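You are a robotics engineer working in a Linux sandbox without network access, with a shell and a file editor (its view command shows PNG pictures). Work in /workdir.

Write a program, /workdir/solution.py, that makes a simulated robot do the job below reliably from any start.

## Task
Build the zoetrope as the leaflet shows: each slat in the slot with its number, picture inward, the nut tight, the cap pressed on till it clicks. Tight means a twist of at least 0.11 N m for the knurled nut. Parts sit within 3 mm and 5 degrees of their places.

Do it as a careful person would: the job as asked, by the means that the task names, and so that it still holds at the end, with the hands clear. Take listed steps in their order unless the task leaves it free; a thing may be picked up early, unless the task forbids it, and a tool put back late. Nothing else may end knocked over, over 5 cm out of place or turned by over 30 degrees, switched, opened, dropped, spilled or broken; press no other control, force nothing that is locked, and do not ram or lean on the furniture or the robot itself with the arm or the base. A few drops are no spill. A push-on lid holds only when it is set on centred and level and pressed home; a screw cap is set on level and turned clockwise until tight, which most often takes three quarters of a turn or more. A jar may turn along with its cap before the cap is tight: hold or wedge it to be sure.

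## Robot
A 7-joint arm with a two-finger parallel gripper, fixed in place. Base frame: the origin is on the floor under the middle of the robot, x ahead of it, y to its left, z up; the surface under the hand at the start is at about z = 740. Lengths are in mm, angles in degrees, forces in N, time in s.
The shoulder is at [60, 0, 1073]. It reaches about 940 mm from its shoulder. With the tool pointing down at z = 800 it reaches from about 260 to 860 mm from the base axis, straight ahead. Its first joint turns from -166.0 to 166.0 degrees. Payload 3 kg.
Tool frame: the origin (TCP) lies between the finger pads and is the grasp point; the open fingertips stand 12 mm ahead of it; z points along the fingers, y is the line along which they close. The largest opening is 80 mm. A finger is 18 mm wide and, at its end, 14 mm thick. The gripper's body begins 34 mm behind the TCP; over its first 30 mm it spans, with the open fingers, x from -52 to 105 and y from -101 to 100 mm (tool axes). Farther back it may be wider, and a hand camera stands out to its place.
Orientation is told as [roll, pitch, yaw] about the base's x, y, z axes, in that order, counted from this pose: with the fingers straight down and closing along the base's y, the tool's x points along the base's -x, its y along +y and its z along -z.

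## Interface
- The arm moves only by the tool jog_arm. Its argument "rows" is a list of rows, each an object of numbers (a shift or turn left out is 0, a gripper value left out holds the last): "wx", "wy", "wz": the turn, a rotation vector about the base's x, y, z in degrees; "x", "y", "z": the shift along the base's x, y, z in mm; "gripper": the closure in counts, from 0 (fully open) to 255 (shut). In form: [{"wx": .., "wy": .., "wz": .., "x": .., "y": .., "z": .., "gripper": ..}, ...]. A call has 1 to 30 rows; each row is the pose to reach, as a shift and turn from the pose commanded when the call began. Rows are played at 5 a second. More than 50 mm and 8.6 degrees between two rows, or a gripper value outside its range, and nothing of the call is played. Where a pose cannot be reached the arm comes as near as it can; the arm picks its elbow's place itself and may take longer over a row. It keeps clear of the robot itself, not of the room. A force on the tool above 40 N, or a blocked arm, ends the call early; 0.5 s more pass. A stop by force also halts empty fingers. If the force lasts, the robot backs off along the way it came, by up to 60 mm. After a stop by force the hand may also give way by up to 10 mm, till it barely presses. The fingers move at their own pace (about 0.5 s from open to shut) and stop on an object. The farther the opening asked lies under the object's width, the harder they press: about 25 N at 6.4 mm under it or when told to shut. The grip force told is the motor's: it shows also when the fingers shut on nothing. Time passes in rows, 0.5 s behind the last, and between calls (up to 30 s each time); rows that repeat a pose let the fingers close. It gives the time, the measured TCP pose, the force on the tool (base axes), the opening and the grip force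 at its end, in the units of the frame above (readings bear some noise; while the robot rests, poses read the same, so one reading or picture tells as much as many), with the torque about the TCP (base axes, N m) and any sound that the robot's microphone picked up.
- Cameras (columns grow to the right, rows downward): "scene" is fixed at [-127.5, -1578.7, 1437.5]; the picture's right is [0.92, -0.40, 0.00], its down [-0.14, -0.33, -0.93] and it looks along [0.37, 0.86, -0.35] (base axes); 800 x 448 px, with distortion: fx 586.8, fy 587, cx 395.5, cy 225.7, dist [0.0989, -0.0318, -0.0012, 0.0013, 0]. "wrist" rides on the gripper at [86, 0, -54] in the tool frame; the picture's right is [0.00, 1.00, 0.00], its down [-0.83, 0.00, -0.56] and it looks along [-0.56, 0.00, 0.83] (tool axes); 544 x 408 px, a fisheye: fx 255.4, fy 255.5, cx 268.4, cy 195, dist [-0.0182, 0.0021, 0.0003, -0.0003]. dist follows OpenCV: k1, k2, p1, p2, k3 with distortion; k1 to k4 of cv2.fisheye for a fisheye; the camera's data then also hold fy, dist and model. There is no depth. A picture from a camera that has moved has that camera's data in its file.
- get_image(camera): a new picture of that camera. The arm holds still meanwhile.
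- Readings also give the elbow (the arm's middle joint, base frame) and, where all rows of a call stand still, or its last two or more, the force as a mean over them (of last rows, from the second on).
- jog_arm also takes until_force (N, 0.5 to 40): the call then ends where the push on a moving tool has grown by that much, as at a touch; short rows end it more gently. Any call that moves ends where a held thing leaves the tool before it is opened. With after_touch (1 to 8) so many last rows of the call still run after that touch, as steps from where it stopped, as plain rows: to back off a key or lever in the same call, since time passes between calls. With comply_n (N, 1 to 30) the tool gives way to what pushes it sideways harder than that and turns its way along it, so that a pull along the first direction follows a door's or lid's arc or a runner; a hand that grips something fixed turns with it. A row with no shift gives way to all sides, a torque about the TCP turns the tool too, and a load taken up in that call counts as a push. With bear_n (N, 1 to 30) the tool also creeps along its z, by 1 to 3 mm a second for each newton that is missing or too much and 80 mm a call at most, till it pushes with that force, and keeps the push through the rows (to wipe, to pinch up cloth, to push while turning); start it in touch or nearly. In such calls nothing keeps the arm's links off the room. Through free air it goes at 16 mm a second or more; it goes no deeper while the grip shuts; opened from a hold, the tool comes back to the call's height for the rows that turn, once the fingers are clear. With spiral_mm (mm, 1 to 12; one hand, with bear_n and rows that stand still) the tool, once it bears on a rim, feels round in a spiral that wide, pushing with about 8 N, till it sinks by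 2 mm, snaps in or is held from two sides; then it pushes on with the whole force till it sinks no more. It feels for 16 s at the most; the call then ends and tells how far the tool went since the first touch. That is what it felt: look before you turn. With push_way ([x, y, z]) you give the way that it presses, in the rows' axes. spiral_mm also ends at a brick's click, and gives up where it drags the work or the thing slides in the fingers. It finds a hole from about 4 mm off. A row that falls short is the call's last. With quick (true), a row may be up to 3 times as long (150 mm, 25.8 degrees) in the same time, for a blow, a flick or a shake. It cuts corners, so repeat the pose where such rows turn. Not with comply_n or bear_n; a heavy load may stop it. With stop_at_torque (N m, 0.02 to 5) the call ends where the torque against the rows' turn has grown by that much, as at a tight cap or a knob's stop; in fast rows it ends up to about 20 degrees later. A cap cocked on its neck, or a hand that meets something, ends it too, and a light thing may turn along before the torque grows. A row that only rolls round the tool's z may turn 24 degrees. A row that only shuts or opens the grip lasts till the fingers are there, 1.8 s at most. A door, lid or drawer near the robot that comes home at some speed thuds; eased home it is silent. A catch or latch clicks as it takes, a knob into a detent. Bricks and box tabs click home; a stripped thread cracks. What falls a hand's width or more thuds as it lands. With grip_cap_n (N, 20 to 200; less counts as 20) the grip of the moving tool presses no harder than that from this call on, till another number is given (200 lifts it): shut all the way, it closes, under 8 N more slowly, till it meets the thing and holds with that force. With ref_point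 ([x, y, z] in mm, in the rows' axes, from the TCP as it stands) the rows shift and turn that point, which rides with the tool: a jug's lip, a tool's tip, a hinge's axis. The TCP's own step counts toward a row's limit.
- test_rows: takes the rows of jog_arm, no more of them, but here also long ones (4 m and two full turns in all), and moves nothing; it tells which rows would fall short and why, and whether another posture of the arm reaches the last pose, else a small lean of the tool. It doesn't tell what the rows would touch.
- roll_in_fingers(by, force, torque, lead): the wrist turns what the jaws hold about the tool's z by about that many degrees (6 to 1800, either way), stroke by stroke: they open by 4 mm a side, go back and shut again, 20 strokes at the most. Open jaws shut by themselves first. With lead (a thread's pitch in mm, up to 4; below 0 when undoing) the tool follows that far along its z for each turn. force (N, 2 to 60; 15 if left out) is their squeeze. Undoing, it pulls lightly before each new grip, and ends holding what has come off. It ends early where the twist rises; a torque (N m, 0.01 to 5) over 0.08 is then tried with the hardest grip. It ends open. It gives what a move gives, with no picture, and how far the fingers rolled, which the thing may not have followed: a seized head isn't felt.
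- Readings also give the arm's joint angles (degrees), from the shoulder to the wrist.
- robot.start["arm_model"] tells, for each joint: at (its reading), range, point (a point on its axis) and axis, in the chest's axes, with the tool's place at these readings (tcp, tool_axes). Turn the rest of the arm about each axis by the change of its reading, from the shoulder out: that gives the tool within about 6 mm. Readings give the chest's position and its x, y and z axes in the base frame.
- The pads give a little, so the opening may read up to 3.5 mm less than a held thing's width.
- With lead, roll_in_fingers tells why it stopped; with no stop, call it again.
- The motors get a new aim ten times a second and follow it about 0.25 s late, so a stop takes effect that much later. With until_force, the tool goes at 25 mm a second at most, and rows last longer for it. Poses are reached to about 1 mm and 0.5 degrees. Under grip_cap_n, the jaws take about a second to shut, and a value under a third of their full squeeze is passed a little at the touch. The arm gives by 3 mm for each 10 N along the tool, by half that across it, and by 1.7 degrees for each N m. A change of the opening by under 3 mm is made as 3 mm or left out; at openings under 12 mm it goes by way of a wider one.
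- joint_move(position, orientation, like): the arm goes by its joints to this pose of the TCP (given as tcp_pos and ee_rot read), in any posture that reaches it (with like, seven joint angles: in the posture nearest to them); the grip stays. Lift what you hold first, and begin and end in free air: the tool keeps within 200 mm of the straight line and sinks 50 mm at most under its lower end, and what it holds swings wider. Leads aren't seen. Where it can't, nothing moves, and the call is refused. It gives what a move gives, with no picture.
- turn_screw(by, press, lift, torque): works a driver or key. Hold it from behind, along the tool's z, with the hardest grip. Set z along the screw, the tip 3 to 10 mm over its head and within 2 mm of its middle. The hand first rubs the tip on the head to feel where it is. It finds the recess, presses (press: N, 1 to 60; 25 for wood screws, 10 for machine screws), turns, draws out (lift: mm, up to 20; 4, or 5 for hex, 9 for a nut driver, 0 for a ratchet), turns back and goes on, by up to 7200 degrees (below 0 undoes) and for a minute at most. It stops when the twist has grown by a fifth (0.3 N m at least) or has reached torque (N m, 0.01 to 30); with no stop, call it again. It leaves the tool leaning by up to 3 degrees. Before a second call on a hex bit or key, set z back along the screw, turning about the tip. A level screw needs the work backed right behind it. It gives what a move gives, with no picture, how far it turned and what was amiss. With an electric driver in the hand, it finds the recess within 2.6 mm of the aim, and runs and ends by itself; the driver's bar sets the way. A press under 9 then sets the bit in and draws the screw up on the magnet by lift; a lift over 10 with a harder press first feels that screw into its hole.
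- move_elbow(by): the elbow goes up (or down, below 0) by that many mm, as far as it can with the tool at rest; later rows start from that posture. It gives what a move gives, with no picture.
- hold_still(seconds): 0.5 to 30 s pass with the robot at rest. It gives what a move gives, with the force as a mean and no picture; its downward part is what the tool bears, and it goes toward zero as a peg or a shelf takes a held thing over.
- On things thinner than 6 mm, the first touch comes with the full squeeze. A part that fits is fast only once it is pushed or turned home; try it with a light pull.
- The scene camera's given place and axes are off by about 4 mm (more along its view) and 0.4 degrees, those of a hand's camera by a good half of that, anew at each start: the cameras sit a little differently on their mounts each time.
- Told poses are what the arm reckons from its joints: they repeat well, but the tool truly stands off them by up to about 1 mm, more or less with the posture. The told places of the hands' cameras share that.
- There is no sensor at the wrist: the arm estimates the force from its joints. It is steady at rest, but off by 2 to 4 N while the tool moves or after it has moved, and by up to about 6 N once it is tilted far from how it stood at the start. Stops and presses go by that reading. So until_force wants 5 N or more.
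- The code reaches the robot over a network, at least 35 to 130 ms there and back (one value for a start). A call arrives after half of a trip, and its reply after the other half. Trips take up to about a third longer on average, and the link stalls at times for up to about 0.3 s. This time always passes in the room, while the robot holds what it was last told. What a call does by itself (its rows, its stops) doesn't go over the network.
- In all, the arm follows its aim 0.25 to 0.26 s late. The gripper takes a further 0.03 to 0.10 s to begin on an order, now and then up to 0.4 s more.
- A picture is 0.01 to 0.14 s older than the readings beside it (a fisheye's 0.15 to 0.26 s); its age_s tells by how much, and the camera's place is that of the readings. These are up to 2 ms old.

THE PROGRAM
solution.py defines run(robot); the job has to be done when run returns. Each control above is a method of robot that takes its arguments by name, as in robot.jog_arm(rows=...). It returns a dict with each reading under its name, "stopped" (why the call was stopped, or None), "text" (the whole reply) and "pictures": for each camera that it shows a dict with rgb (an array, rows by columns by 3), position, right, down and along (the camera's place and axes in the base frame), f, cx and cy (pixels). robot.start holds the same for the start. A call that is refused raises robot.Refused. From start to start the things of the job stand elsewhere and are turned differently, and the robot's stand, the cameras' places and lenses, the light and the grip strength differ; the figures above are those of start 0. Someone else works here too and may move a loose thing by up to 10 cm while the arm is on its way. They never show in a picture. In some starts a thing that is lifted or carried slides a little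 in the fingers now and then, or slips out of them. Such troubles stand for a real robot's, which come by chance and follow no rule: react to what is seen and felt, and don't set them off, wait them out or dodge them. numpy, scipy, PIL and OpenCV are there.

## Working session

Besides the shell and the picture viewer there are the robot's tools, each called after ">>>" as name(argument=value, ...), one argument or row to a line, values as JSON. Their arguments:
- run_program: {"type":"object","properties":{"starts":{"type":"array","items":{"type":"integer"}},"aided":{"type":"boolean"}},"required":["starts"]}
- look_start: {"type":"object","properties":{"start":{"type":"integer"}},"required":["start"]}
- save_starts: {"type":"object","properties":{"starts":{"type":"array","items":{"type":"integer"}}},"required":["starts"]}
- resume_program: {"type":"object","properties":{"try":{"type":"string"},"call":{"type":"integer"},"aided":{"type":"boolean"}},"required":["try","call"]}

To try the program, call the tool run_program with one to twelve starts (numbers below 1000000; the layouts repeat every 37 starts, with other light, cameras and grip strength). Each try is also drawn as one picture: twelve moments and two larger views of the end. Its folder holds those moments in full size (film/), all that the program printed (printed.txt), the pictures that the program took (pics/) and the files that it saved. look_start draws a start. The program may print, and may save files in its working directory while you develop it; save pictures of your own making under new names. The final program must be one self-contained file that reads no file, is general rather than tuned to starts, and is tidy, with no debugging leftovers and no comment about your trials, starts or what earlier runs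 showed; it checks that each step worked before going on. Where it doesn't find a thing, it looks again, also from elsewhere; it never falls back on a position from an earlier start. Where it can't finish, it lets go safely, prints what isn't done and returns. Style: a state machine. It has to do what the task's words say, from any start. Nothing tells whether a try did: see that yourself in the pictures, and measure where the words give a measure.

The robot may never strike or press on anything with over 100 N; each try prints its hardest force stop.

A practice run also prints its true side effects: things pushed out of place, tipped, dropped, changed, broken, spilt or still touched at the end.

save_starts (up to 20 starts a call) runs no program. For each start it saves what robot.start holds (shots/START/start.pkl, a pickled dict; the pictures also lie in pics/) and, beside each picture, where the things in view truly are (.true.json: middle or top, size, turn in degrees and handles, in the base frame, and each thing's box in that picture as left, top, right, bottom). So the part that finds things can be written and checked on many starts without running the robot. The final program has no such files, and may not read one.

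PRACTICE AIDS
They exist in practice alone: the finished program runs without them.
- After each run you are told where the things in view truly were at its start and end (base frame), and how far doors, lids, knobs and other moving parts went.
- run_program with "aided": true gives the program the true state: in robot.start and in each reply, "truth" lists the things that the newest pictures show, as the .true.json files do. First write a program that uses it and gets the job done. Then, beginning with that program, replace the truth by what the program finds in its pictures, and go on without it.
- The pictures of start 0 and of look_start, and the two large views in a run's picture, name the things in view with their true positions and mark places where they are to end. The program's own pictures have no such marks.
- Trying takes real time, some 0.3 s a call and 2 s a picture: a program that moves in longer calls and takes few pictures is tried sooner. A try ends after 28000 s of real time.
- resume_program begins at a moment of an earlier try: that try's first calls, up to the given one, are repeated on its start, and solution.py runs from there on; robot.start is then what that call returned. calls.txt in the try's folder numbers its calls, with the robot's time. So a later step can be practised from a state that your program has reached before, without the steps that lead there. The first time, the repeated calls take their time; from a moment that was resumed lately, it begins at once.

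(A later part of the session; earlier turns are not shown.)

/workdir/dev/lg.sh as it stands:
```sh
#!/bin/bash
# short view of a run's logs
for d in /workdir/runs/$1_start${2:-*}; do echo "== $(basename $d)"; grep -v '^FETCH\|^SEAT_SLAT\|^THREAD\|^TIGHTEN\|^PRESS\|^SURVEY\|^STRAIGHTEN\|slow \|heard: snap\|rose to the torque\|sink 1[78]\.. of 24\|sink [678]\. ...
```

>>> run_program(
  starts=[124,125,126,127,128,129,130,131,132,133,134,135],
  aided=true,
)

```text
start 124: the program ran to its end; ended at 1280 s after 800 calls; force stops 0; side effects: none; picture: runs/053_start124/film.png
truly, at the start (base frame, mm): iron foot middle [455.0, 307.0, 809.0], turned 147.0 degrees; wooden column middle [108.0, 658.0, 758.0], turned -151.0 degrees; thrust bearing middle [338.0, 433.0, 745.0], turned -93.0 degrees; slotted drum disk middle [153.0, 381.0, 757.0], turned 128.0 degrees; nylon collar middle [597.0, -101.0, 744.0], turned -133.0 degrees; picture slat middle [669.0, 238.0, 794.0], turned -48.0 degrees; picture slat middle [230.0, 665.0, 794.0], turned -39.0 degrees; picture slat middle [739.0, 162.0, 794.0], turned -48.0 degrees; picture slat middle [310.0, 599.0, 794.0], turned -39.0 degrees; picture slat middle [391.0, 532.0, 794.0], turned -39.0 degrees; picture slat middle [809.0, 85.0, 794.0], turned -48.0 degrees; picture slat middle [190.0, 698.0, 794.0], turned -39.0 degrees; picture slat middle [704.0, 200.0, 794.0], turned -48.0 degrees; picture slat middle [351.0, 565.0, 794.0], turned -39.0 degrees; picture slat middle [774.0, 123.0, 794.0], turned -48.0 degrees; picture slat middle [270.0, 632.0, 794.0], turned -39.0 degrees
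truly, at the end (base frame, mm): iron foot middle [454.0, 307.0, 809.0], turned 145.0 degrees; slotted drum disk middle [454.0, 307.0, 825.0], turned 136.0 degrees; nylon collar middle [455.0, 306.0, 846.0], turned -135.0 degrees; picture slat middle [394.0, 243.0, 862.0], turned 136.0 degrees; picture slat middle [370.0, 282.0, 862.0], turned 106.0 degrees; picture slat middle [369.0, 328.0, 862.0], turned 76.0 degrees; picture slat middle [391.0, 367.0, 862.0], turned 47.0 degrees; picture slat middle [430.0, 391.0, 862.0], turned 17.0 degrees; picture slat middle [475.0, 392.0, 862.0], turned -14.0 degrees; picture slat middle [515.0, 370.0, 862.0], turned -44.0 degrees; picture slat middle [539.0, 331.0, 862.0], turned -74.0 degrees; picture slat middle [540.0, 286.0, 862.0], turned -104.0 degrees; picture slat middle [479.0, 222.0, 862.0], turned -164.0 degrees; picture slat middle [434.0, 221.0, 862.0], turned 166.0 degrees; rim hoop middle [455.0, 306.0, 907.0], turned 110.0 degrees; knurled nut middle [454.0, 307.0, 859.0], turned -115.0 degrees

start 125: the program ran to its end; ended at 1178 s after 697 calls; force stops 0; side effects: none; picture: runs/053_start125/film.png
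truly, at the start (base frame, mm): iron foot middle [409.0, 448.0, 809.0], turned 141.0 degrees; wooden column middle [-10.0, 625.0, 758.0], turned 48.0 degrees; thrust bearing middle [353.0, 313.0, 745.0], turned -11.0 degrees; slotted drum disk middle [149.0, 520.0, 757.0], turned -48.0 degrees; nylon collar middle [561.0, 452.0, 744.0], turned -156.0 degrees; picture slat middle [616.0, 302.0, 794.0], turned -44.0 degrees; picture slat middle [198.0, 746.0, 794.0], turned -34.0 degrees; picture slat middle [692.0, 230.0, 794.0], turned -44.0 degrees; picture slat middle [284.0, 688.0, 794.0], turned -34.0 degrees; picture slat middle [370.0, 629.0, 794.0], turned -34.0 degrees; picture slat middle [767.0, 158.0, 794.0], turned -44.0 degrees; picture slat middle [155.0, 776.0, 794.0], turned -34.0 degrees; picture slat middle [654.0, 266.0, 794.0], turned -44.0 degrees; picture slat middle [327.0, 658.0, 794.0], turned -34.0 degrees; picture slat middle [729.0, 194.0, 794.0], turned -44.0 degrees; picture slat middle [241.0, 717.0, 794.0], turned -34.0 degrees
truly, at the end (base frame, mm): iron foot middle [408.0, 448.0, 809.0], turned 137.0 degrees; slotted drum disk middle [408.0, 448.0, 825.0], turned -51.0 degrees; nylon collar middle [408.0, 448.0, 846.0], turned -117.0 degrees; picture slat middle [476.0, 504.0, 862.0], turned -51.0 degrees; picture slat middle [495.0, 462.0, 862.0], turned -81.0 degrees; picture slat middle [491.0, 417.0, 862.0], turned -111.0 degrees; picture slat middle [464.0, 380.0, 862.0], turned -141.0 degrees; picture slat middle [423.0, 361.0, 862.0], turned -171.0 degrees; picture slat middle [378.0, 365.0, 862.0], turned 159.0 degrees; picture slat middle [341.0, 392.0, 862.0], turned 129.0 degrees; picture slat middle [322.0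, 434.0, 862.0], turned 99.0 degrees; picture slat middle [327.0, 478.0, 862.0], turned 69.0 degrees; picture slat middle [353.0, 516.0, 862.0], turned 39.0 degrees; picture slat middle [394.0, 535.0, 862.0], turned 10.0 degrees; picture slat middle [439.0, 530.0, 862.0], turned -21.0 degrees; rim hoop middle [408.0, 448.0, 907.0], turned 65.0 degrees

start 126: the program ran to its end; ended at 1264 s after 783 calls; force stops 1, the hardest at 40 N; side effects: none; picture: runs/053_start126/film.png
truly, at the start (base frame, mm): iron foot middle [524.0, -27.0, 809.0], turned 171.0 degrees; wooden column middle [458.0, 508.0, 758.0], turned 15.0 degrees; thrust bearing middle [462.0, 357.0, 745.0], turned 52.0 degrees; slotted drum disk middle [379.0, 183.0, 757.0], turned 79.0 degrees; nylon collar middle [642.0, -170.0, 744.0], turned 136.0 degrees; picture slat middle [570.0, -227.0, 794.0], turned -91.0 degrees; picture slat middle [556.0, 322.0, 794.0], turned -86.0 degrees; picture slat middle [568.0, -331.0, 794.0], turned -91.0 degrees; picture slat middle [563.0, 218.0, 794.0], turned -86.0 degrees; picture slat middle [571.0, 114.0, 794.0], turned -86.0 degrees; picture slat middle [567.0, -435.0, 794.0], turned -91.0 degrees; picture slat middle [552.0, 374.0, 794.0], turned -86.0 degrees; picture slat middle [569.0, -279.0, 794.0], turned -91.0 degrees; picture slat middle [567.0, 166.0, 794.0], turned -86.0 degrees; picture slat middle [568.0, -383.0, 794.0], turned -91.0 degrees; picture slat middle [559.0, 270.0, 794.0], turned -86.0 degrees
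truly, at the end (base frame, mm): iron foot middle [524.0, -27.0, 809.0], turned 171.0 degrees; slotted drum disk middle [523.0, -27.0, 825.0], turned 79.0 degrees; nylon collar middle [524.0, -27.0, 846.0], turned 16.0 degrees; picture slat middle [437.0, -11.0, 862.0], turned 79.0 degrees; picture slat middle [457.0, 31.0, 862.0], turned 49.0 degrees; picture slat middle [495.0, 56.0, 862.0], turned 19.0 degrees; picture slat middle [541.0, 59.0, 862.0], turned -11.0 degrees; picture slat middle [581.0, 39.0, 862.0], turned -41.0 degrees; picture slat middle [607.0, 1.0, 862.0], turned -71.0 degrees; picture slat middle [610.0, -44.0, 862.0], turned -101.0 degrees; picture slat middle [590.0, -85.0, 862.0], turned -131.0 degrees; picture slat middle [552.0, -110.0, 862.0], turned -161.0 degrees; picture slat middle [506.0, -114.0, 862.0], turned 169.0 degrees; picture slat middle [465.0, -94.0, 862.0], turned 139.0 degrees; picture slat middle [440.0, -56.0, 862.0], turned 109.0 degrees; rim hoop middle [523.0, -27.0, 907.0], turned 59.0 degrees

start 127: the program ran to its end; ended at 1184 s after 736 calls; force stops 0; side effects: none; picture: runs/053_start127/film.png
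truly, at the start (base frame, mm): iron foot middle [375.0, -71.0, 809.0], turned -120.0 degrees; wooden column middle [601.0, 341.0, 758.0], turned -117.0 degrees; thrust bearing middle [425.0, 327.0, 745.0], turned 10.0 degrees; slotted drum disk middle [374.0, 167.0, 757.0], turned 176.0 degrees; nylon collar middle [772.0, -437.0, 744.0], turned 106.0 degrees; picture slat middle [563.0, -315.0, 794.0], turned -91.0 degrees; picture slat middle [596.0, 211.0, 794.0], turned -90.0 degrees; picture slat middle [561.0, -419.0, 794.0], turned -91.0 degrees; picture slat middle [596.0, 107.0, 794.0], turned -90.0 degrees; picture slat middle [596.0, 3.0, 794.0], turned -90.0 degrees; picture slat middle [559.0, -523.0, 794.0], turned -91.0 degrees; picture slat middle [596.0, 263.0, 794.0], turned -90.0 degrees; picture slat middle [562.0, -367.0, 794.0], turned -91.0 degrees; picture slat middle [596.0, 55.0, 794.0], turned -90.0 degrees; picture slat middle [560.0, -471.0, 794.0], turned -91.0 degrees; picture slat middle [596.0, 159.0, 794.0], turned -90.0 degrees
truly, at the end (base frame, mm): iron foot middle [376.0, -71.0, 809.0], turned -124.0 degrees; slotted drum disk middle [375.0, -71.0, 825.0], turned -47.0 degrees; nylon collar middle [375.0, -71.0, 846.0], turned -31.0 degrees; picture slat middle [440.0, -11.0, 862.0], turned -48.0 degrees; picture slat middle [461.0, -52.0, 862.0], turned -77.0 degrees; picture slat middle [459.0, -97.0, 862.0], turned -107.0 degrees; picture slat middle [435.0, -136.0, 862.0], turned -137.0 degrees; picture slat middle [395.0, -157.0, 862.0], turned -167.0 degrees; picture slat middle [311.0, -130.0, 862.0], turned 132.0 degrees; picture slat middle [289.0, -90.0, 862.0], turned 103.0 degrees; picture slat middle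 [292.0, -45.0, 862.0], turned 72.0 degrees; picture slat middle [316.0, -6.0, 862.0], turned 42.0 degrees; picture slat middle [356.0, 15.0, 862.0], turned 12.0 degrees; picture slat middle [402.0, 13.0, 862.0], turned -17.0 degrees; rim hoop middle [375.0, -71.0, 907.0], turned -143.0 degrees; knurled nut middle [376.0, -71.0, 859.0], turned -32.0 degrees

start 128: the program ran to its end; ended at 1308 s after 804 calls; force stops 0; side effects: none; picture: runs/053_start128/film.png
truly, at the start (base frame, mm): iron foot middle [477.0, -155.0, 809.0], turned -97.0 degrees; wooden column middle [592.0, 331.0, 758.0], turned -25.0 degrees; thrust bearing middle [290.0, 334.0, 745.0], turned -180.0 degrees; slotted drum disk middle [384.0, 96.0, 757.0], turned -89.0 degrees; picture slat middle [563.0, -342.0, 794.0], turned -89.0 degrees; picture slat middle [552.0, 188.0, 794.0], turned -80.0 degrees; picture slat middle [565.0, -446.0, 794.0], turned -89.0 degrees; picture slat middle [569.0, 86.0, 794.0], turned -80.0 degrees; picture slat middle [587.0, -17.0, 794.0], turned -80.0 degrees; picture slat middle [566.0, -550.0, 794.0], turned -89.0 degrees; picture slat middle [543.0, 239.0, 794.0], turned -80.0 degrees; picture slat middle [564.0, -394.0, 794.0], turned -89.0 degrees; picture slat middle [578.0, 34.0, 794.0], turned -80.0 degrees; picture slat middle [565.0, -498.0, 794.0], turned -89.0 degrees; picture slat middle [561.0, 137.0, 794.0], turned -80.0 degrees; picture slat middle [562.0, -290.0, 794.0], turned -89.0 degrees
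truly, at the end (base frame, mm): iron foot middle [478.0, -155.0, 809.0], turned -97.0 degrees; slotted drum disk middle [477.0, -155.0, 825.0], turned -89.0 degrees; nylon collar middle [477.0, -155.0, 846.0], turned 31.0 degrees; picture slat middle [565.0, -153.0, 862.0], turned -89.0 degrees; picture slat middle [554.0, -197.0, 862.0], turned -119.0 degrees; picture slat middle [523.0, -230.0, 862.0], turned -149.0 degrees; picture slat middle [479.0, -243.0, 862.0], turned -179.0 degrees; picture slat middle [402.0, -200.0, 862.0], turned 121.0 degrees; picture slat middle [389.0, -156.0, 862.0], turned 91.0 degrees; picture slat middle [400.0, -112.0, 862.0], turned 61.0 degrees; picture slat middle [433.0, -79.0, 862.0], turned 31.0 degrees; picture slat middle [476.0, -67.0, 862.0], turned 1.0 degrees; picture slat middle [520.0, -78.0, 862.0], turned -29.0 degrees; picture slat middle [553.0, -110.0, 862.0], turned -59.0 degrees; rim hoop middle [477.0, -155.0, 907.0], turned -18.0 degrees; knurled nut middle [478.0, -155.0, 859.0], turned -179.0 degrees

start 129: the program ran to its end; ended at 1399 s after 871 calls; force stops 0; side effects: none; picture: runs/053_start129/film.png
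truly, at the start (base frame, mm): iron foot middle [406.0, 477.0, 809.0], turned -58.0 degrees; wooden column middle [-37.0, 676.0, 758.0], turned 179.0 degrees; thrust bearing middle [272.0, 767.0, 745.0], turned -1.0 degrees; slotted drum disk middle [109.0, 568.0, 757.0], turned 54.0 degrees; nylon collar middle [656.0, -6.0, 744.0], turned -130.0 degrees; picture slat middle [614.0, 346.0, 794.0], turned -37.0 degrees; picture slat middle [173.0, 750.0, 794.0], turned -48.0 degrees; picture slat middle [697.0, 283.0, 794.0], turned -37.0 degrees; picture slat middle [243.0, 673.0, 794.0], turned -48.0 degrees; picture slat middle [312.0, 595.0, 794.0], turned -48.0 degrees; picture slat middle [780.0, 220.0, 794.0], turned -37.0 degrees; picture slat middle [139.0, 789.0, 794.0], turned -48.0 degrees; picture slat middle [656.0, 315.0, 794.0], turned -37.0 degrees; picture slat middle [277.0, 634.0, 794.0], turned -48.0 degrees; picture slat middle [739.0, 252.0, 794.0], turned -37.0 degrees; picture slat middle [208.0, 712.0, 794.0], turned -48.0 degrees
truly, at the end (base frame, mm): iron foot middle [406.0, 476.0, 809.0], turned -60.0 degrees; slotted drum disk middle [406.0, 476.0, 825.0], turned -1.0 degrees; nylon collar middle [406.0, 476.0, 846.0], turned -87.0 degrees; picture slat middle [408.0, 564.0, 862.0], turned -1.0 degrees; picture slat middle [452.0, 552.0, 862.0], turned -31.0 degrees; picture slat middle [483.0, 519.0, 862.0], turned -61.0 degrees; picture slat middle [494.0, 475.0, 862.0], turned -91.0 degrees; picture slat middle [481.0, 431.0, 862.0], turned -121.0 degrees; picture slat middle [404.0, 389.0, 862.0], turned 178.0 degrees; picture slat middle [361.0, 401.0, 862.0], turned 149.0 degrees; picture slat middle [329.0, 434.0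, 862.0], turned 119.0 degrees; picture slat middle [318.0, 478.0, 862.0], turned 89.0 degrees; picture slat middle [331.0, 522.0, 862.0], turned 59.0 degrees; picture slat middle [364.0, 553.0, 862.0], turned 29.0 degrees; rim hoop middle [405.0, 477.0, 907.0], turned -56.0 degrees; knurled nut middle [406.0, 476.0, 859.0], turned 159.0 degrees

start 130: the program ran to its end; ended at 1585 s after 940 calls; force stops 0; side effects: none; picture: runs/053_start130/film.png
truly, at the start (base frame, mm): iron foot middle [392.0, 350.0, 809.0], turned -91.0 degrees; wooden column middle [107.0, 775.0, 758.0], turned -149.0 degrees; slotted drum disk middle [205.0, 564.0, 757.0], turned 78.0 degrees; nylon collar middle [714.0, 10.0, 744.0], turned 81.0 degrees; picture slat middle [601.0, 380.0, 794.0], turned -50.0 degrees; picture slat middle [237.0, 805.0, 794.0], turned -39.0 degrees; picture slat middle [668.0, 301.0, 794.0], turned -50.0 degrees; picture slat middle [317.0, 739.0, 794.0], turned -39.0 degrees; picture slat middle [397.0, 673.0, 794.0], turned -39.0 degrees; picture slat middle [735.0, 221.0, 794.0], turned -50.0 degrees; picture slat middle [196.0, 838.0, 794.0], turned -39.0 degrees; picture slat middle [634.0, 340.0, 794.0], turned -50.0 degrees; picture slat middle [357.0, 706.0, 794.0], turned -39.0 degrees; picture slat middle [701.0, 261.0, 794.0], turned -50.0 degrees; picture slat middle [277.0, 772.0, 794.0], turned -39.0 degrees; picture slat middle [567.0, 420.0, 794.0], turned -50.0 degrees
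truly, at the end (base frame, mm): iron foot middle [391.0, 349.0, 809.0], turned -93.0 degrees; slotted drum disk middle [391.0, 349.0, 825.0], turned 86.0 degrees; nylon collar middle [391.0, 349.0, 846.0], turned -13.0 degrees; picture slat middle [304.0, 356.0, 862.0], turned 86.0 degrees; picture slat middle [318.0, 398.0, 862.0], turned 56.0 degrees; picture slat middle [353.0, 428.0, 862.0], turned 26.0 degrees; picture slat middle [398.0, 437.0, 862.0], turned -4.0 degrees; picture slat middle [441.0, 422.0, 862.0], turned -34.0 degrees; picture slat middle [471.0, 387.0, 862.0], turned -64.0 degrees; picture slat middle [479.0, 343.0, 862.0], turned -93.0 degrees; picture slat middle [464.0, 300.0, 862.0], turned -124.0 degrees; picture slat middle [385.0, 262.0, 862.0], turned 176.0 degrees; picture slat middle [342.0, 277.0, 862.0], turned 146.0 degrees; picture slat middle [312.0, 311.0, 862.0], turned 116.0 degrees; rim hoop middle [392.0, 349.0, 907.0], turned 105.0 degrees; knurled nut middle [391.0, 349.0, 859.0], turned 118.0 degrees

start 131: the program ran to its end; ended at 1172 s after 742 calls; force stops 0; side effects: none; picture: runs/053_start131/film.png
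truly, at the start (base frame, mm): iron foot middle [414.0, 378.0, 809.0], turned 141.0 degrees; wooden column middle [105.0, 702.0, 758.0], turned 101.0 degrees; thrust bearing middle [283.0, 426.0, 745.0], turned 90.0 degrees; slotted drum disk middle [202.0, 568.0, 757.0], turned -41.0 degrees; nylon collar middle [656.0, 135.0, 744.0], turned 153.0 degrees; picture slat middle [628.0, 405.0, 794.0], turned -54.0 degrees; picture slat middle [326.0, 711.0, 794.0], turned -53.0 degrees; picture slat middle [689.0, 320.0, 794.0], turned -54.0 degrees; picture slat middle [389.0, 628.0, 794.0], turned -53.0 degrees; picture slat middle [452.0, 545.0, 794.0], turned -53.0 degrees; picture slat middle [750.0, 236.0, 794.0], turned -54.0 degrees; picture slat middle [294.0, 752.0, 794.0], turned -53.0 degrees; picture slat middle [658.0, 363.0, 794.0], turned -54.0 degrees; picture slat middle [420.0, 587.0, 794.0], turned -53.0 degrees; picture slat middle [719.0, 278.0, 794.0], turned -54.0 degrees; picture slat middle [357.0, 669.0, 794.0], turned -53.0 degrees
truly, at the end (base frame, mm): iron foot middle [413.0, 378.0, 809.0], turned 142.0 degrees; slotted drum disk middle [414.0, 378.0, 825.0], turned -105.0 degrees; nylon collar middle [414.0, 378.0, 846.0], turned -132.0 degrees; picture slat middle [499.0, 356.0, 862.0], turned -105.0 degrees; picture slat middle [476.0, 317.0, 862.0], turned -135.0 degrees; picture slat middle [437.0, 293.0, 862.0], turned -165.0 degrees; picture slat middle [392.0, 293.0, 862.0], turned 165.0 degrees; picture slat middle [352.0, 316.0, 862.0], turned 135.0 degrees; picture slat middle [329.0, 355.0, 862.0], turned 105.0 degrees; picture slat middle [329.0, 400.0, 862.0], turned 75.0 degrees; picture slat middle [351.0,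 440.0, 862.0], turned 46.0 degrees; picture slat middle [391.0, 463.0, 862.0], turned 15.0 degrees; picture slat middle [436.0, 463.0, 862.0], turned -15.0 degrees; picture slat middle [475.0, 441.0, 862.0], turned -45.0 degrees; picture slat middle [499.0, 402.0, 862.0], turned -75.0 degrees; rim hoop middle [415.0, 379.0, 907.0], turned -135.0 degrees

start 132: the program ran to its end; ended at 1089 s after 693 calls; force stops 0; side effects: none; picture: runs/053_start132/film.png
truly, at the start (base frame, mm): iron foot middle [268.0, -390.0, 809.0], turned -129.0 degrees; wooden column middle [497.0, 29.0, 758.0], turned 10.0 degrees; thrust bearing middle [538.0, -62.0, 745.0], turned -61.0 degrees; slotted drum disk middle [429.0, -206.0, 757.0], turned 43.0 degrees; nylon collar middle [287.0, -541.0, 744.0], turned 130.0 degrees; picture slat middle [134.0, -627.0, 794.0], turned -136.0 degrees; picture slat middle [643.0, -220.0, 794.0], turned -135.0 degrees; picture slat middle [59.0, -700.0, 794.0], turned -136.0 degrees; picture slat middle [569.0, -293.0, 794.0], turned -135.0 degrees; picture slat middle [495.0, -367.0, 794.0], turned -135.0 degrees; picture slat middle [-15.0, -772.0, 794.0], turned -136.0 degrees; picture slat middle [680.0, -184.0, 794.0], turned -135.0 degrees; picture slat middle [96.0, -663.0, 794.0], turned -136.0 degrees; picture slat middle [532.0, -330.0, 794.0], turned -135.0 degrees; picture slat middle [22.0, -736.0, 794.0], turned -136.0 degrees; picture slat middle [606.0, -257.0, 794.0], turned -135.0 degrees
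truly, at the end (base frame, mm): iron foot middle [268.0, -390.0, 809.0], turned -129.0 degrees; slotted drum disk middle [268.0, -390.0, 825.0], turned 44.0 degrees; nylon collar middle [268.0, -390.0, 846.0], turned 159.0 degrees; picture slat middle [207.0, -327.0, 862.0], turned 44.0 degrees; picture slat middle [246.0, -305.0, 862.0], turned 14.0 degrees; picture slat middle [292.0, -305.0, 862.0], turned -16.0 degrees; picture slat middle [331.0, -329.0, 862.0], turned -46.0 degrees; picture slat middle [353.0, -368.0, 862.0], turned -76.0 degrees; picture slat middle [353.0, -414.0, 862.0], turned -106.0 degrees; picture slat middle [329.0, -453.0, 862.0], turned -136.0 degrees; picture slat middle [290.0, -475.0, 862.0], turned -166.0 degrees; picture slat middle [244.0, -474.0, 862.0], turned 164.0 degrees; picture slat middle [205.0, -451.0, 862.0], turned 134.0 degrees; picture slat middle [183.0, -366.0, 862.0], turned 74.0 degrees; rim hoop middle [267.0, -389.0, 907.0], turned 119.0 degrees; knurled nut middle [268.0, -390.0, 859.0], turned -127.0 degrees

start 133: the program ran to its end; ended at 1316 s after 776 calls; force stops 0; side effects: none; picture: runs/053_start133/film.png
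truly, at the start (base frame, mm): iron foot middle [363.0, 430.0, 809.0], turned -61.0 degrees; wooden column middle [-21.0, 698.0, 758.0], turned 14.0 degrees; thrust bearing middle [43.0, 809.0, 745.0], turned 101.0 degrees; slotted drum disk middle [141.0, 537.0, 757.0], turned -40.0 degrees; nylon collar middle [611.0, 51.0, 744.0], turned -138.0 degrees; picture slat middle [571.0, 371.0, 794.0], turned -50.0 degrees; picture slat middle [209.0, 758.0, 794.0], turned -47.0 degrees; picture slat middle [638.0, 292.0, 794.0], turned -50.0 degrees; picture slat middle [280.0, 682.0, 794.0], turned -47.0 degrees; picture slat middle [351.0, 606.0, 794.0], turned -47.0 degrees; picture slat middle [706.0, 212.0, 794.0], turned -50.0 degrees; picture slat middle [174.0, 797.0, 794.0], turned -47.0 degrees; picture slat middle [605.0, 332.0, 794.0], turned -50.0 degrees; picture slat middle [315.0, 644.0, 794.0], turned -47.0 degrees; picture slat middle [672.0, 252.0, 794.0], turned -50.0 degrees; picture slat middle [245.0, 720.0, 794.0], turned -47.0 degrees
truly, at the end (base frame, mm): iron foot middle [365.0, 430.0, 809.0], turned -64.0 degrees; slotted drum disk middle [365.0, 430.0, 825.0], turned -49.0 degrees; nylon collar middle [365.0, 430.0, 846.0], turned -127.0 degrees; picture slat middle [431.0, 487.0, 862.0], turned -49.0 degrees; picture slat middle [451.0, 446.0, 862.0], turned -79.0 degrees; picture slat middle [381.0, 344.0, 862.0], turned -169.0 degrees; picture slat middle [336.0, 346.0, 862.0], turned 161.0 degrees; picture slat middle [298.0, 372.0, 862.0], turned 131.0 degrees; picture slat middle [278.0, 413.0, 862.0], turned 101.0 degrees; picture slat middle [282.0, 458.0, 862.0], turned 71.0 degrees; picture slat middle [307.0, 496.0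, 862.0], turned 41.0 degrees; picture slat middle [348.0, 516.0, 862.0], turned 11.0 degrees; picture slat middle [393.0, 513.0, 862.0], turned -19.0 degrees; rim hoop middle [364.0, 430.0, 907.0], turned 51.0 degrees; knurled nut middle [365.0, 430.0, 859.0], turned -89.0 degrees; spindle cap middle [365.0, 430.0, 877.0], turned -46.0 degrees

start 134: the program ran to its end; ended at 1433 s after 886 calls; force stops 0; side effects: none; picture: runs/053_start134/film.png
truly, at the start (base frame, mm): iron foot middle [493.0, -27.0, 809.0], turned -172.0 degrees; wooden column middle [558.0, 406.0, 758.0], turned -156.0 degrees; thrust bearing middle [498.0, 507.0, 745.0], turned 20.0 degrees; slotted drum disk middle [436.0, 214.0, 757.0], turned -93.0 degrees; nylon collar middle [324.0, -273.0, 744.0], turned 73.0 degrees; picture slat middle [650.0, -225.0, 794.0], turned -89.0 degrees; picture slat middle [656.0, 365.0, 794.0], turned -88.0 degrees; picture slat middle [652.0, -329.0, 794.0], turned -89.0 degrees; picture slat middle [659.0, 261.0, 794.0], turned -88.0 degrees; picture slat middle [662.0, 157.0, 794.0], turned -88.0 degrees; picture slat middle [654.0, -433.0, 794.0], turned -89.0 degrees; picture slat middle [654.0, 417.0, 794.0], turned -88.0 degrees; picture slat middle [651.0, -277.0, 794.0], turned -89.0 degrees; picture slat middle [660.0, 209.0, 794.0], turned -88.0 degrees; picture slat middle [653.0, -381.0, 794.0], turned -89.0 degrees; picture slat middle [657.0, 313.0, 794.0], turned -88.0 degrees
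truly, at the end (base frame, mm): iron foot middle [492.0, -26.0, 809.0], turned -174.0 degrees; slotted drum disk middle [492.0, -26.0, 825.0], turned -92.0 degrees; nylon collar middle [492.0, -26.0, 846.0], turned 70.0 degrees; picture slat middle [580.0, -29.0, 862.0], turned -93.0 degrees; picture slat middle [567.0, -73.0, 862.0], turned -122.0 degrees; picture slat middle [489.0, -114.0, 862.0], turned 178.0 degrees; picture slat middle [414.0, -67.0, 862.0], turned 118.0 degrees; picture slat middle [404.0, -23.0, 862.0], turned 88.0 degrees; picture slat middle [418.0, 21.0, 862.0], turned 58.0 degrees; picture slat middle [451.0, 52.0, 862.0], turned 28.0 degrees; picture slat middle [496.0, 62.0, 862.0], turned -2.0 degrees; picture slat middle [539.0, 49.0, 862.0], turned -33.0 degrees; picture slat middle [570.0, 15.0, 862.0], turned -63.0 degrees; rim hoop middle [492.0, -26.0, 907.0], turned 78.0 degrees; knurled nut middle [492.0, -26.0, 859.0], turned -166.0 degrees; spindle cap middle [492.0, -26.0, 877.0], turned 11.0 degrees

start 135: the program ran to its end; ended at 1293 s after 775 calls; force stops 0; side effects: none; picture: runs/053_start135/film.png
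truly, at the start (base frame, mm): iron foot middle [644.0, -103.0, 809.0], turned 83.0 degrees; wooden column middle [869.0, 351.0, 758.0], turned 1.0 degrees; thrust bearing middle [608.0, 298.0, 745.0], turned 89.0 degrees; slotted drum disk middle [544.0, 139.0, 757.0], turned 7.0 degrees; nylon collar middle [621.0, -550.0, 744.0], turned -57.0 degrees; picture slat middle [739.0, -276.0, 794.0], turned -89.0 degrees; picture slat middle [723.0, 227.0, 794.0], turned -86.0 degrees; picture slat middle [740.0, -380.0, 794.0], turned -89.0 degrees; picture slat middle [729.0, 123.0, 794.0], turned -86.0 degrees; picture slat middle [736.0, 19.0, 794.0], turned -86.0 degrees; picture slat middle [741.0, -484.0, 794.0], turned -89.0 degrees; picture slat middle [720.0, 279.0, 794.0], turned -86.0 degrees; picture slat middle [740.0, -328.0, 794.0], turned -89.0 degrees; picture slat middle [733.0, 71.0, 794.0], turned -86.0 degrees; picture slat middle [741.0, -432.0, 794.0], turned -89.0 degrees; picture slat middle [726.0, 175.0, 794.0], turned -86.0 degrees
truly, at the end (base frame, mm): iron foot middle [643.0, -103.0, 809.0], turned 82.0 degrees; slotted drum disk middle [643.0, -102.0, 825.0], turned -47.0 degrees; nylon collar middle [643.0, -102.0, 846.0], turned -119.0 degrees; picture slat middle [708.0, -43.0, 862.0], turned -47.0 degrees; picture slat middle [729.0, -83.0, 862.0], turned -77.0 degrees; picture slat middle [727.0, -128.0, 862.0], turned -107.0 degrees; picture slat middle [703.0, -167.0, 862.0], turned -138.0 degrees; picture slat middle [579.0, -162.0, 862.0], turned 133.0 degrees; picture slat middle [558.0, -121.0, 862.0], turned 102.0 degrees; picture slat middle [559.0, -76.0, 862.0], turned 73.0 degrees; picture slat middle [584.0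, -37.0, 862.0], turned 43.0 degrees; picture slat middle [625.0, -17.0, 862.0], turned 12.0 degrees; picture slat middle [670.0, -18.0, 862.0], turned -17.0 degrees; rim hoop middle [644.0, -102.0, 907.0], turned 39.0 degrees; knurled nut middle [643.0, -103.0, 859.0], turned 179.0 degrees; spindle cap middle [643.0, -103.0, 877.0], turned -13.0 degrees
```

```bash
cd /workdir; dev/lg.sh 053 '*' 150 | grep -v 'hunt p\|down at\|sink '; for d in runs/053_start*; do grep -c '^STRAIGHTEN' $d/log.txt; done | tr '\n' ' '
```

```text
== 053_start124
   hoop [0.6 0.3 0.3] tilt 0.2 share 0.84
  TROUBLE the hoop is not where it was
SEARCH hoop t=1101 p=90 c=691
   confirm 0.92 [456. 306. 906.] tilt 0
   FOUND hoop None [456. 306. 906.] tilt 0
SET_DOWN hoop t=1162 p=98 c=725
   hoop [ 0.3 -0.3  0.2] tilt 0.3 share 0.91
END calls 800 done 19
   leans [-0.4 -0.2 -0.8 -1.  -0.5 -0.2 -0.1 -0.2 -0.5 -0.5 -0.8 -0.8] p 107
== 053_start125
SET_DOWN nut t=206 p=29 c=134
   ! 649 jog_arm t=1102 [540.5, 248.7, 781.3] 0.0 stopped in row 3: the held thing left the tool [] -1.6 
  TROUBLE a move ended early: stopped in row 3: the held thing left the tool
SEARCH hoop t=1107 p=83 c=652
   hoop [-0.6  0.2  0.2] tilt 0.1 share 0.96
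END calls 697 done 19
   leans [ 0.2  0.  -0.2 -0.2  0.   0.1  0.  -0.2 -1.7 -0.8 -0.5 -0.3] p 92
== 053_start126
   ! 137 joint_move t=202 [523.9, -27.8, 920.1] 0.0 the held thing left the tool [] -0.4 
  TROUBLE a swing ended early: the held thing left the tool
SEARCH disk t=206 p=29 c=140
   ! 348 jog_arm t=640 [563.1, 218.4, 930.8] 0.0 stopped in row 3: the held thing left the tool [] -1.7 
  TROUBLE a move ended early: stopped in row 3: the held thing left the tool
SEARCH slat 4 t=645 p=53 c=351
   confirm 0.62 [564. 219. 792.] tilt 0 true tilt 0 err [ 1.  1. -2.]
   FOUND slat 4 rack [563. 219. 793.] tilt 0 true tilt 0 err [ 0.  1. -1.]
  TROUBLE the fingers met something on their way down
   hoop [-0.6 -0.   0.4] tilt 0.3 share 0.91
END calls 783 done 19
   leans [ 0.1  0.2  0.2  0.   0.5  0.4  0.4  0.2  0.   0.  -0.5 -0.2] p 105
== 053_start127
SET_DOWN nut t=194 p=29 c=135
   ! 415 jog_arm t=714 [559.0, -523.6, 970.8] 0.0 stopped in row 5: the held thing left the tool [] 0.4 
  TROUBLE a move ended early: stopped in row 5: the held thing left the tool
SEARCH slat 6 t=718 p=58 c=418
   confirm 0.63 [ 560. -524.  793.] tilt 1 true tilt 0 err [ 1. -1. -1.]
   FOUND slat 6 rack [ 559. -524.  794.] tilt 0 true tilt 0 err [-0. -1. -0.]
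   hoop [-1.  -0.6  0.4] tilt 0.1 share 0.85
END calls 736 done 19
   leans [-0.5 -0.5 -0.4 -0.2 -0.2 -0.2 -0.2 -0.2 -0.4 -0.2 -0.5 -1. ] p 100
== 053_start128
  TROUBLE the nut is not where it was
SEARCH nut t=262 p=35 c=177
   confirm 0.72 [ 266. -619.  747.] tilt 0 true tilt 0 err [-0.  0. -0.]
   FOUND nut None [ 266. -619.  747.] tilt 0 true tilt 0 err [-0.  0. -0.]
   hoop [-1.  -0.5  0.1] tilt 0.2 share 0.84
END calls 804 done 19
   leans [-0.4 -0.1 -0.2 -0.5 -0.5 -0.5 -0.2  0.  -0.5 -0.5 -0.8 -0.8] p 108
== 053_start129
   ! 182 jog_arm t=268 [576.0, 75.2, 906.7] 0.0 stopped in row 5: the held thing left the tool ['heard: thud'] -0.5 
  TROUBLE a move ended early: stopped in row 5: the held thing left the tool
SEARCH nut t=271 p=35 c=184
   confirm 0.70 [474.  48. 747.] tilt 180
   FOUND nut None [474.  48. 747.] tilt 180
SET_DOWN nut t=351 p=44 c=231
  TROUBLE the nut is not where it was
SEARCH nut t=370 p=44 c=239
   confirm 0.79 [551.  82. 747.] tilt 0
   FOUND nut None [551.  82. 747.] tilt 0
  TROUBLE the cap is not where it was
SEARCH cap t=648 p=57 c=322
   confirm 0.85 [663. 199. 749.] tilt 0
   FOUND cap None [663. 199. 749.] tilt 0
   ! 823 jog_arm t=1325 [500.8, 310.2, 871.1] 0.0 stopped in row 4: the held thing left the tool [] -1.4 
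  TROUBLE a move ended early: stopped in row 4: the held thing left the tool
SEARCH hoop t=1330 p=116 c=826
   hoop [-0.8  0.2  0.8] tilt 0.3 share 0.85
END calls 871 done 19
   leans [ 0.   0.2  0.2  0.   0.  -0.2  0.   0.1  0.  -0.2 -0.5 -0.5] p 125
== 053_start130
  TROUBLE the column is not where it was
SEARCH column t=117 p=23 c=85
   confirm 0.73 [113. 851. 758.] tilt 0 true tilt 0 err [ 1. -0. -0.]
   FOUND column None [113. 851. 758.] tilt 0 true tilt 0 err [ 1. -0. -0.]
SET_DOWN cap t=248 p=39 c=171
   ! 273 jog_arm t=551 [752.3, 368.7, 779.6] 0.0 stopped in row 3: the held thing left the tool [] 0.5 
  TROUBLE a move ended early: stopped in row 3: the held thing left the tool
SEARCH cap t=555 p=49 c=276
   confirm 0.89 [752. 367. 749.] tilt 0
   FOUND cap None [752. 367. 749.] tilt 0
   ! 503 jog_arm t=874 [397.0, 670.9, 858.2] 0.0 stopped in row 3: the held thing left the tool [] 0.2 
  TROUBLE a move ended early: stopped in row 3: the held thing left the tool
SEARCH slat 5 t=879 p=79 c=506
   confirm 0.33 [380. 691. 813.] tilt 84 true tilt 4 err [-18.  17.  19.]
   confirm 0.38 [359. 418. 827.] tilt 81 true tilt 1 err [ 10.  -9. -34.]
   confirm 0.27 [381. 690. 821.] tilt 90 true tilt 4 err [-17.  16.  27.]
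   confirm 0.68 [398. 674. 792.] tilt 4 true tilt 4 err [ 0. -0. -2.]
   FOUND slat 5 rack [397. 671. 794.] tilt 0 true tilt 4 err [-1. -3. -0.]
   hoop [ 0.4 -1.2  0.4] tilt 0.4 share 0.83
END calls 940 done 19
   leans [-0.5 -0.5 -0.2  0.  -0.   0.   0.  -0.2 -0.2 -0.8 -0.3 -0.3] p 147
== 053_start131
SET_DOWN nut t=191 p=29 c=134
   hoop [ 0.8 -0.3  0.5] tilt 0.4 share 0.85
END calls 742 done 19
   leans [ 0.  -0.2  0.2  0.   0.  -0.2  0.  -0.2 -0.2 -0.5 -0.5  0. ] p 95
== 053_start132
   hoop [-1.2  0.5  0.3] tilt 0.1 share 0.89
END calls 693 done 19
   leans [ 0.3  0.4  0.5  0.5  0.2  0.2  0.3  0.4  0.2 -0.5 -0.5 -0.8] p 89
== 053_start133
   ! 112 jog_arm t=169 [41.7, 808.4, 778.6] 0.0 stopped in row 3: the held thing left the tool [] -0.6 
  TROUBLE a move ended early: stopped in row 3: the held thing left the tool
SEARCH bearing t=174 p=26 c=115
   confirm 0.85 [ 41. 807. 745.] tilt 0 true tilt 0 err [-1.  0.  0.]
   FOUND bearing None [ 41. 807. 745.] tilt 0 true tilt 0 err [-1.  0.  0.]
   ! 302 jog_arm t=607 [571.6, 371.7, 858.0] 0.0 stopped in row 3: the held thing left the tool [] -2.7 
  TROUBLE a move ended early: stopped in row 3: the held thing left the tool
SEARCH slat 1 t=612 p=52 c=305
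   confirm 0.60 [571. 372. 793.] tilt 0 true tilt 0 err [ 0.  1. -1.]
   FOUND slat 1 rack [571. 372. 794.] tilt 0 true tilt 0 err [-0.  1.  0.]
   hoop [-0.7 -0.5  0.7] tilt 0.3 share 0.91
END calls 776 done 19
   leans [ 0.  -0.2 -0.2  0.   0.   0.1  0.1  0.2  0.  -0.5  0.  -0.2] p 109
== 053_start134
SET_DOWN nut t=192 p=29 c=134
  TROUBLE the nut is not where it was
SEARCH nut t=283 p=36 c=194
   confirm 0.71 [ 328. -220.  747.] tilt 0 true tilt 0 err [-1.  0. -0.]
   FOUND nut None [ 328. -220.  747.] tilt 0 true tilt 0 err [-1.  0. -0.]
   hoop [-1.8  0.4  0. ] tilt 0.3 share 0.88
  TROUBLE the hoop is not where it was
SEARCH hoop t=1212 p=99 c=749
   confirm 0.94 [490. -25. 906.] tilt 0
   FOUND hoop None [490. -25. 906.] tilt 0
SET_DOWN hoop t=1274 p=107 c=783
   hoop [-0.5 -0.   0.2] tilt 0.3 share 0.85
END calls 886 done 19
   leans [ 0.1  0.2 -0.2  0.  -0.2 -0.2 -0.   0.  -0.2  0.2 -0.5 -0.5] p 118
== 053_start135
  TROUBLE the column is not where it was
SEARCH column t=143 p=25 c=101
  TROUBLE the bearing is not where it was
SEARCH bearing t=169 p=30 c=120
   confirm 0.79 [634. 368. 744.] tilt 0 true tilt 0 err [ 0. -1. -1.]
   FOUND bearing None [634. 368. 744.] tilt 0 true tilt 0 err [ 0. -1. -1.]
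SHIFT_RACK nut t=273 p=42 c=182
SET_DOWN nut t=330 p=44 c=208
SET_DOWN cap t=367 p=45 c=227
   hoop [-0.   0.4  0.1] tilt 0.3 share 0.90
END calls 775 done 19
   leans [-0.5  0.1  0.1 -0.2 -0.2 -0.2 -0.5 -0.2  0.  -0.2 -0.8 -0.5] p 105
6 2 5 4 6 4 4 6 4 3 6 3 
```

```bash
cd /workdir; ls; wc -l src/*; cat build.sh
```

```text
build.sh
data
dev
pics
runs
shots
solution.py
src
src_039
src_044
src_052
src_053
src_old
start0
t1.py
tmp
tools_montage.py
   201 src/10_head.py
   348 src/15_kit.py
    82 src/20_view.py
   169 src/30_arm.py
    80 src/40_calib.py
   107 src/50_edges.py
   161 src/60_spot.py
   117 src/65_hunt.py
   135 src/70_bench.py
   124 src/75_pilot.py
   316 src/78_scout.py
   198 src/80_plan.py
   114 src/85_hand.py
   485 src/90_job.py
  2637 total
#!/bin/bash
# usage: build.sh [extra dev file...]  -> solution.py
cd /workdir; cat src/*.py "$@" > solution.py; cat src/*.py > dev/sol.py
```

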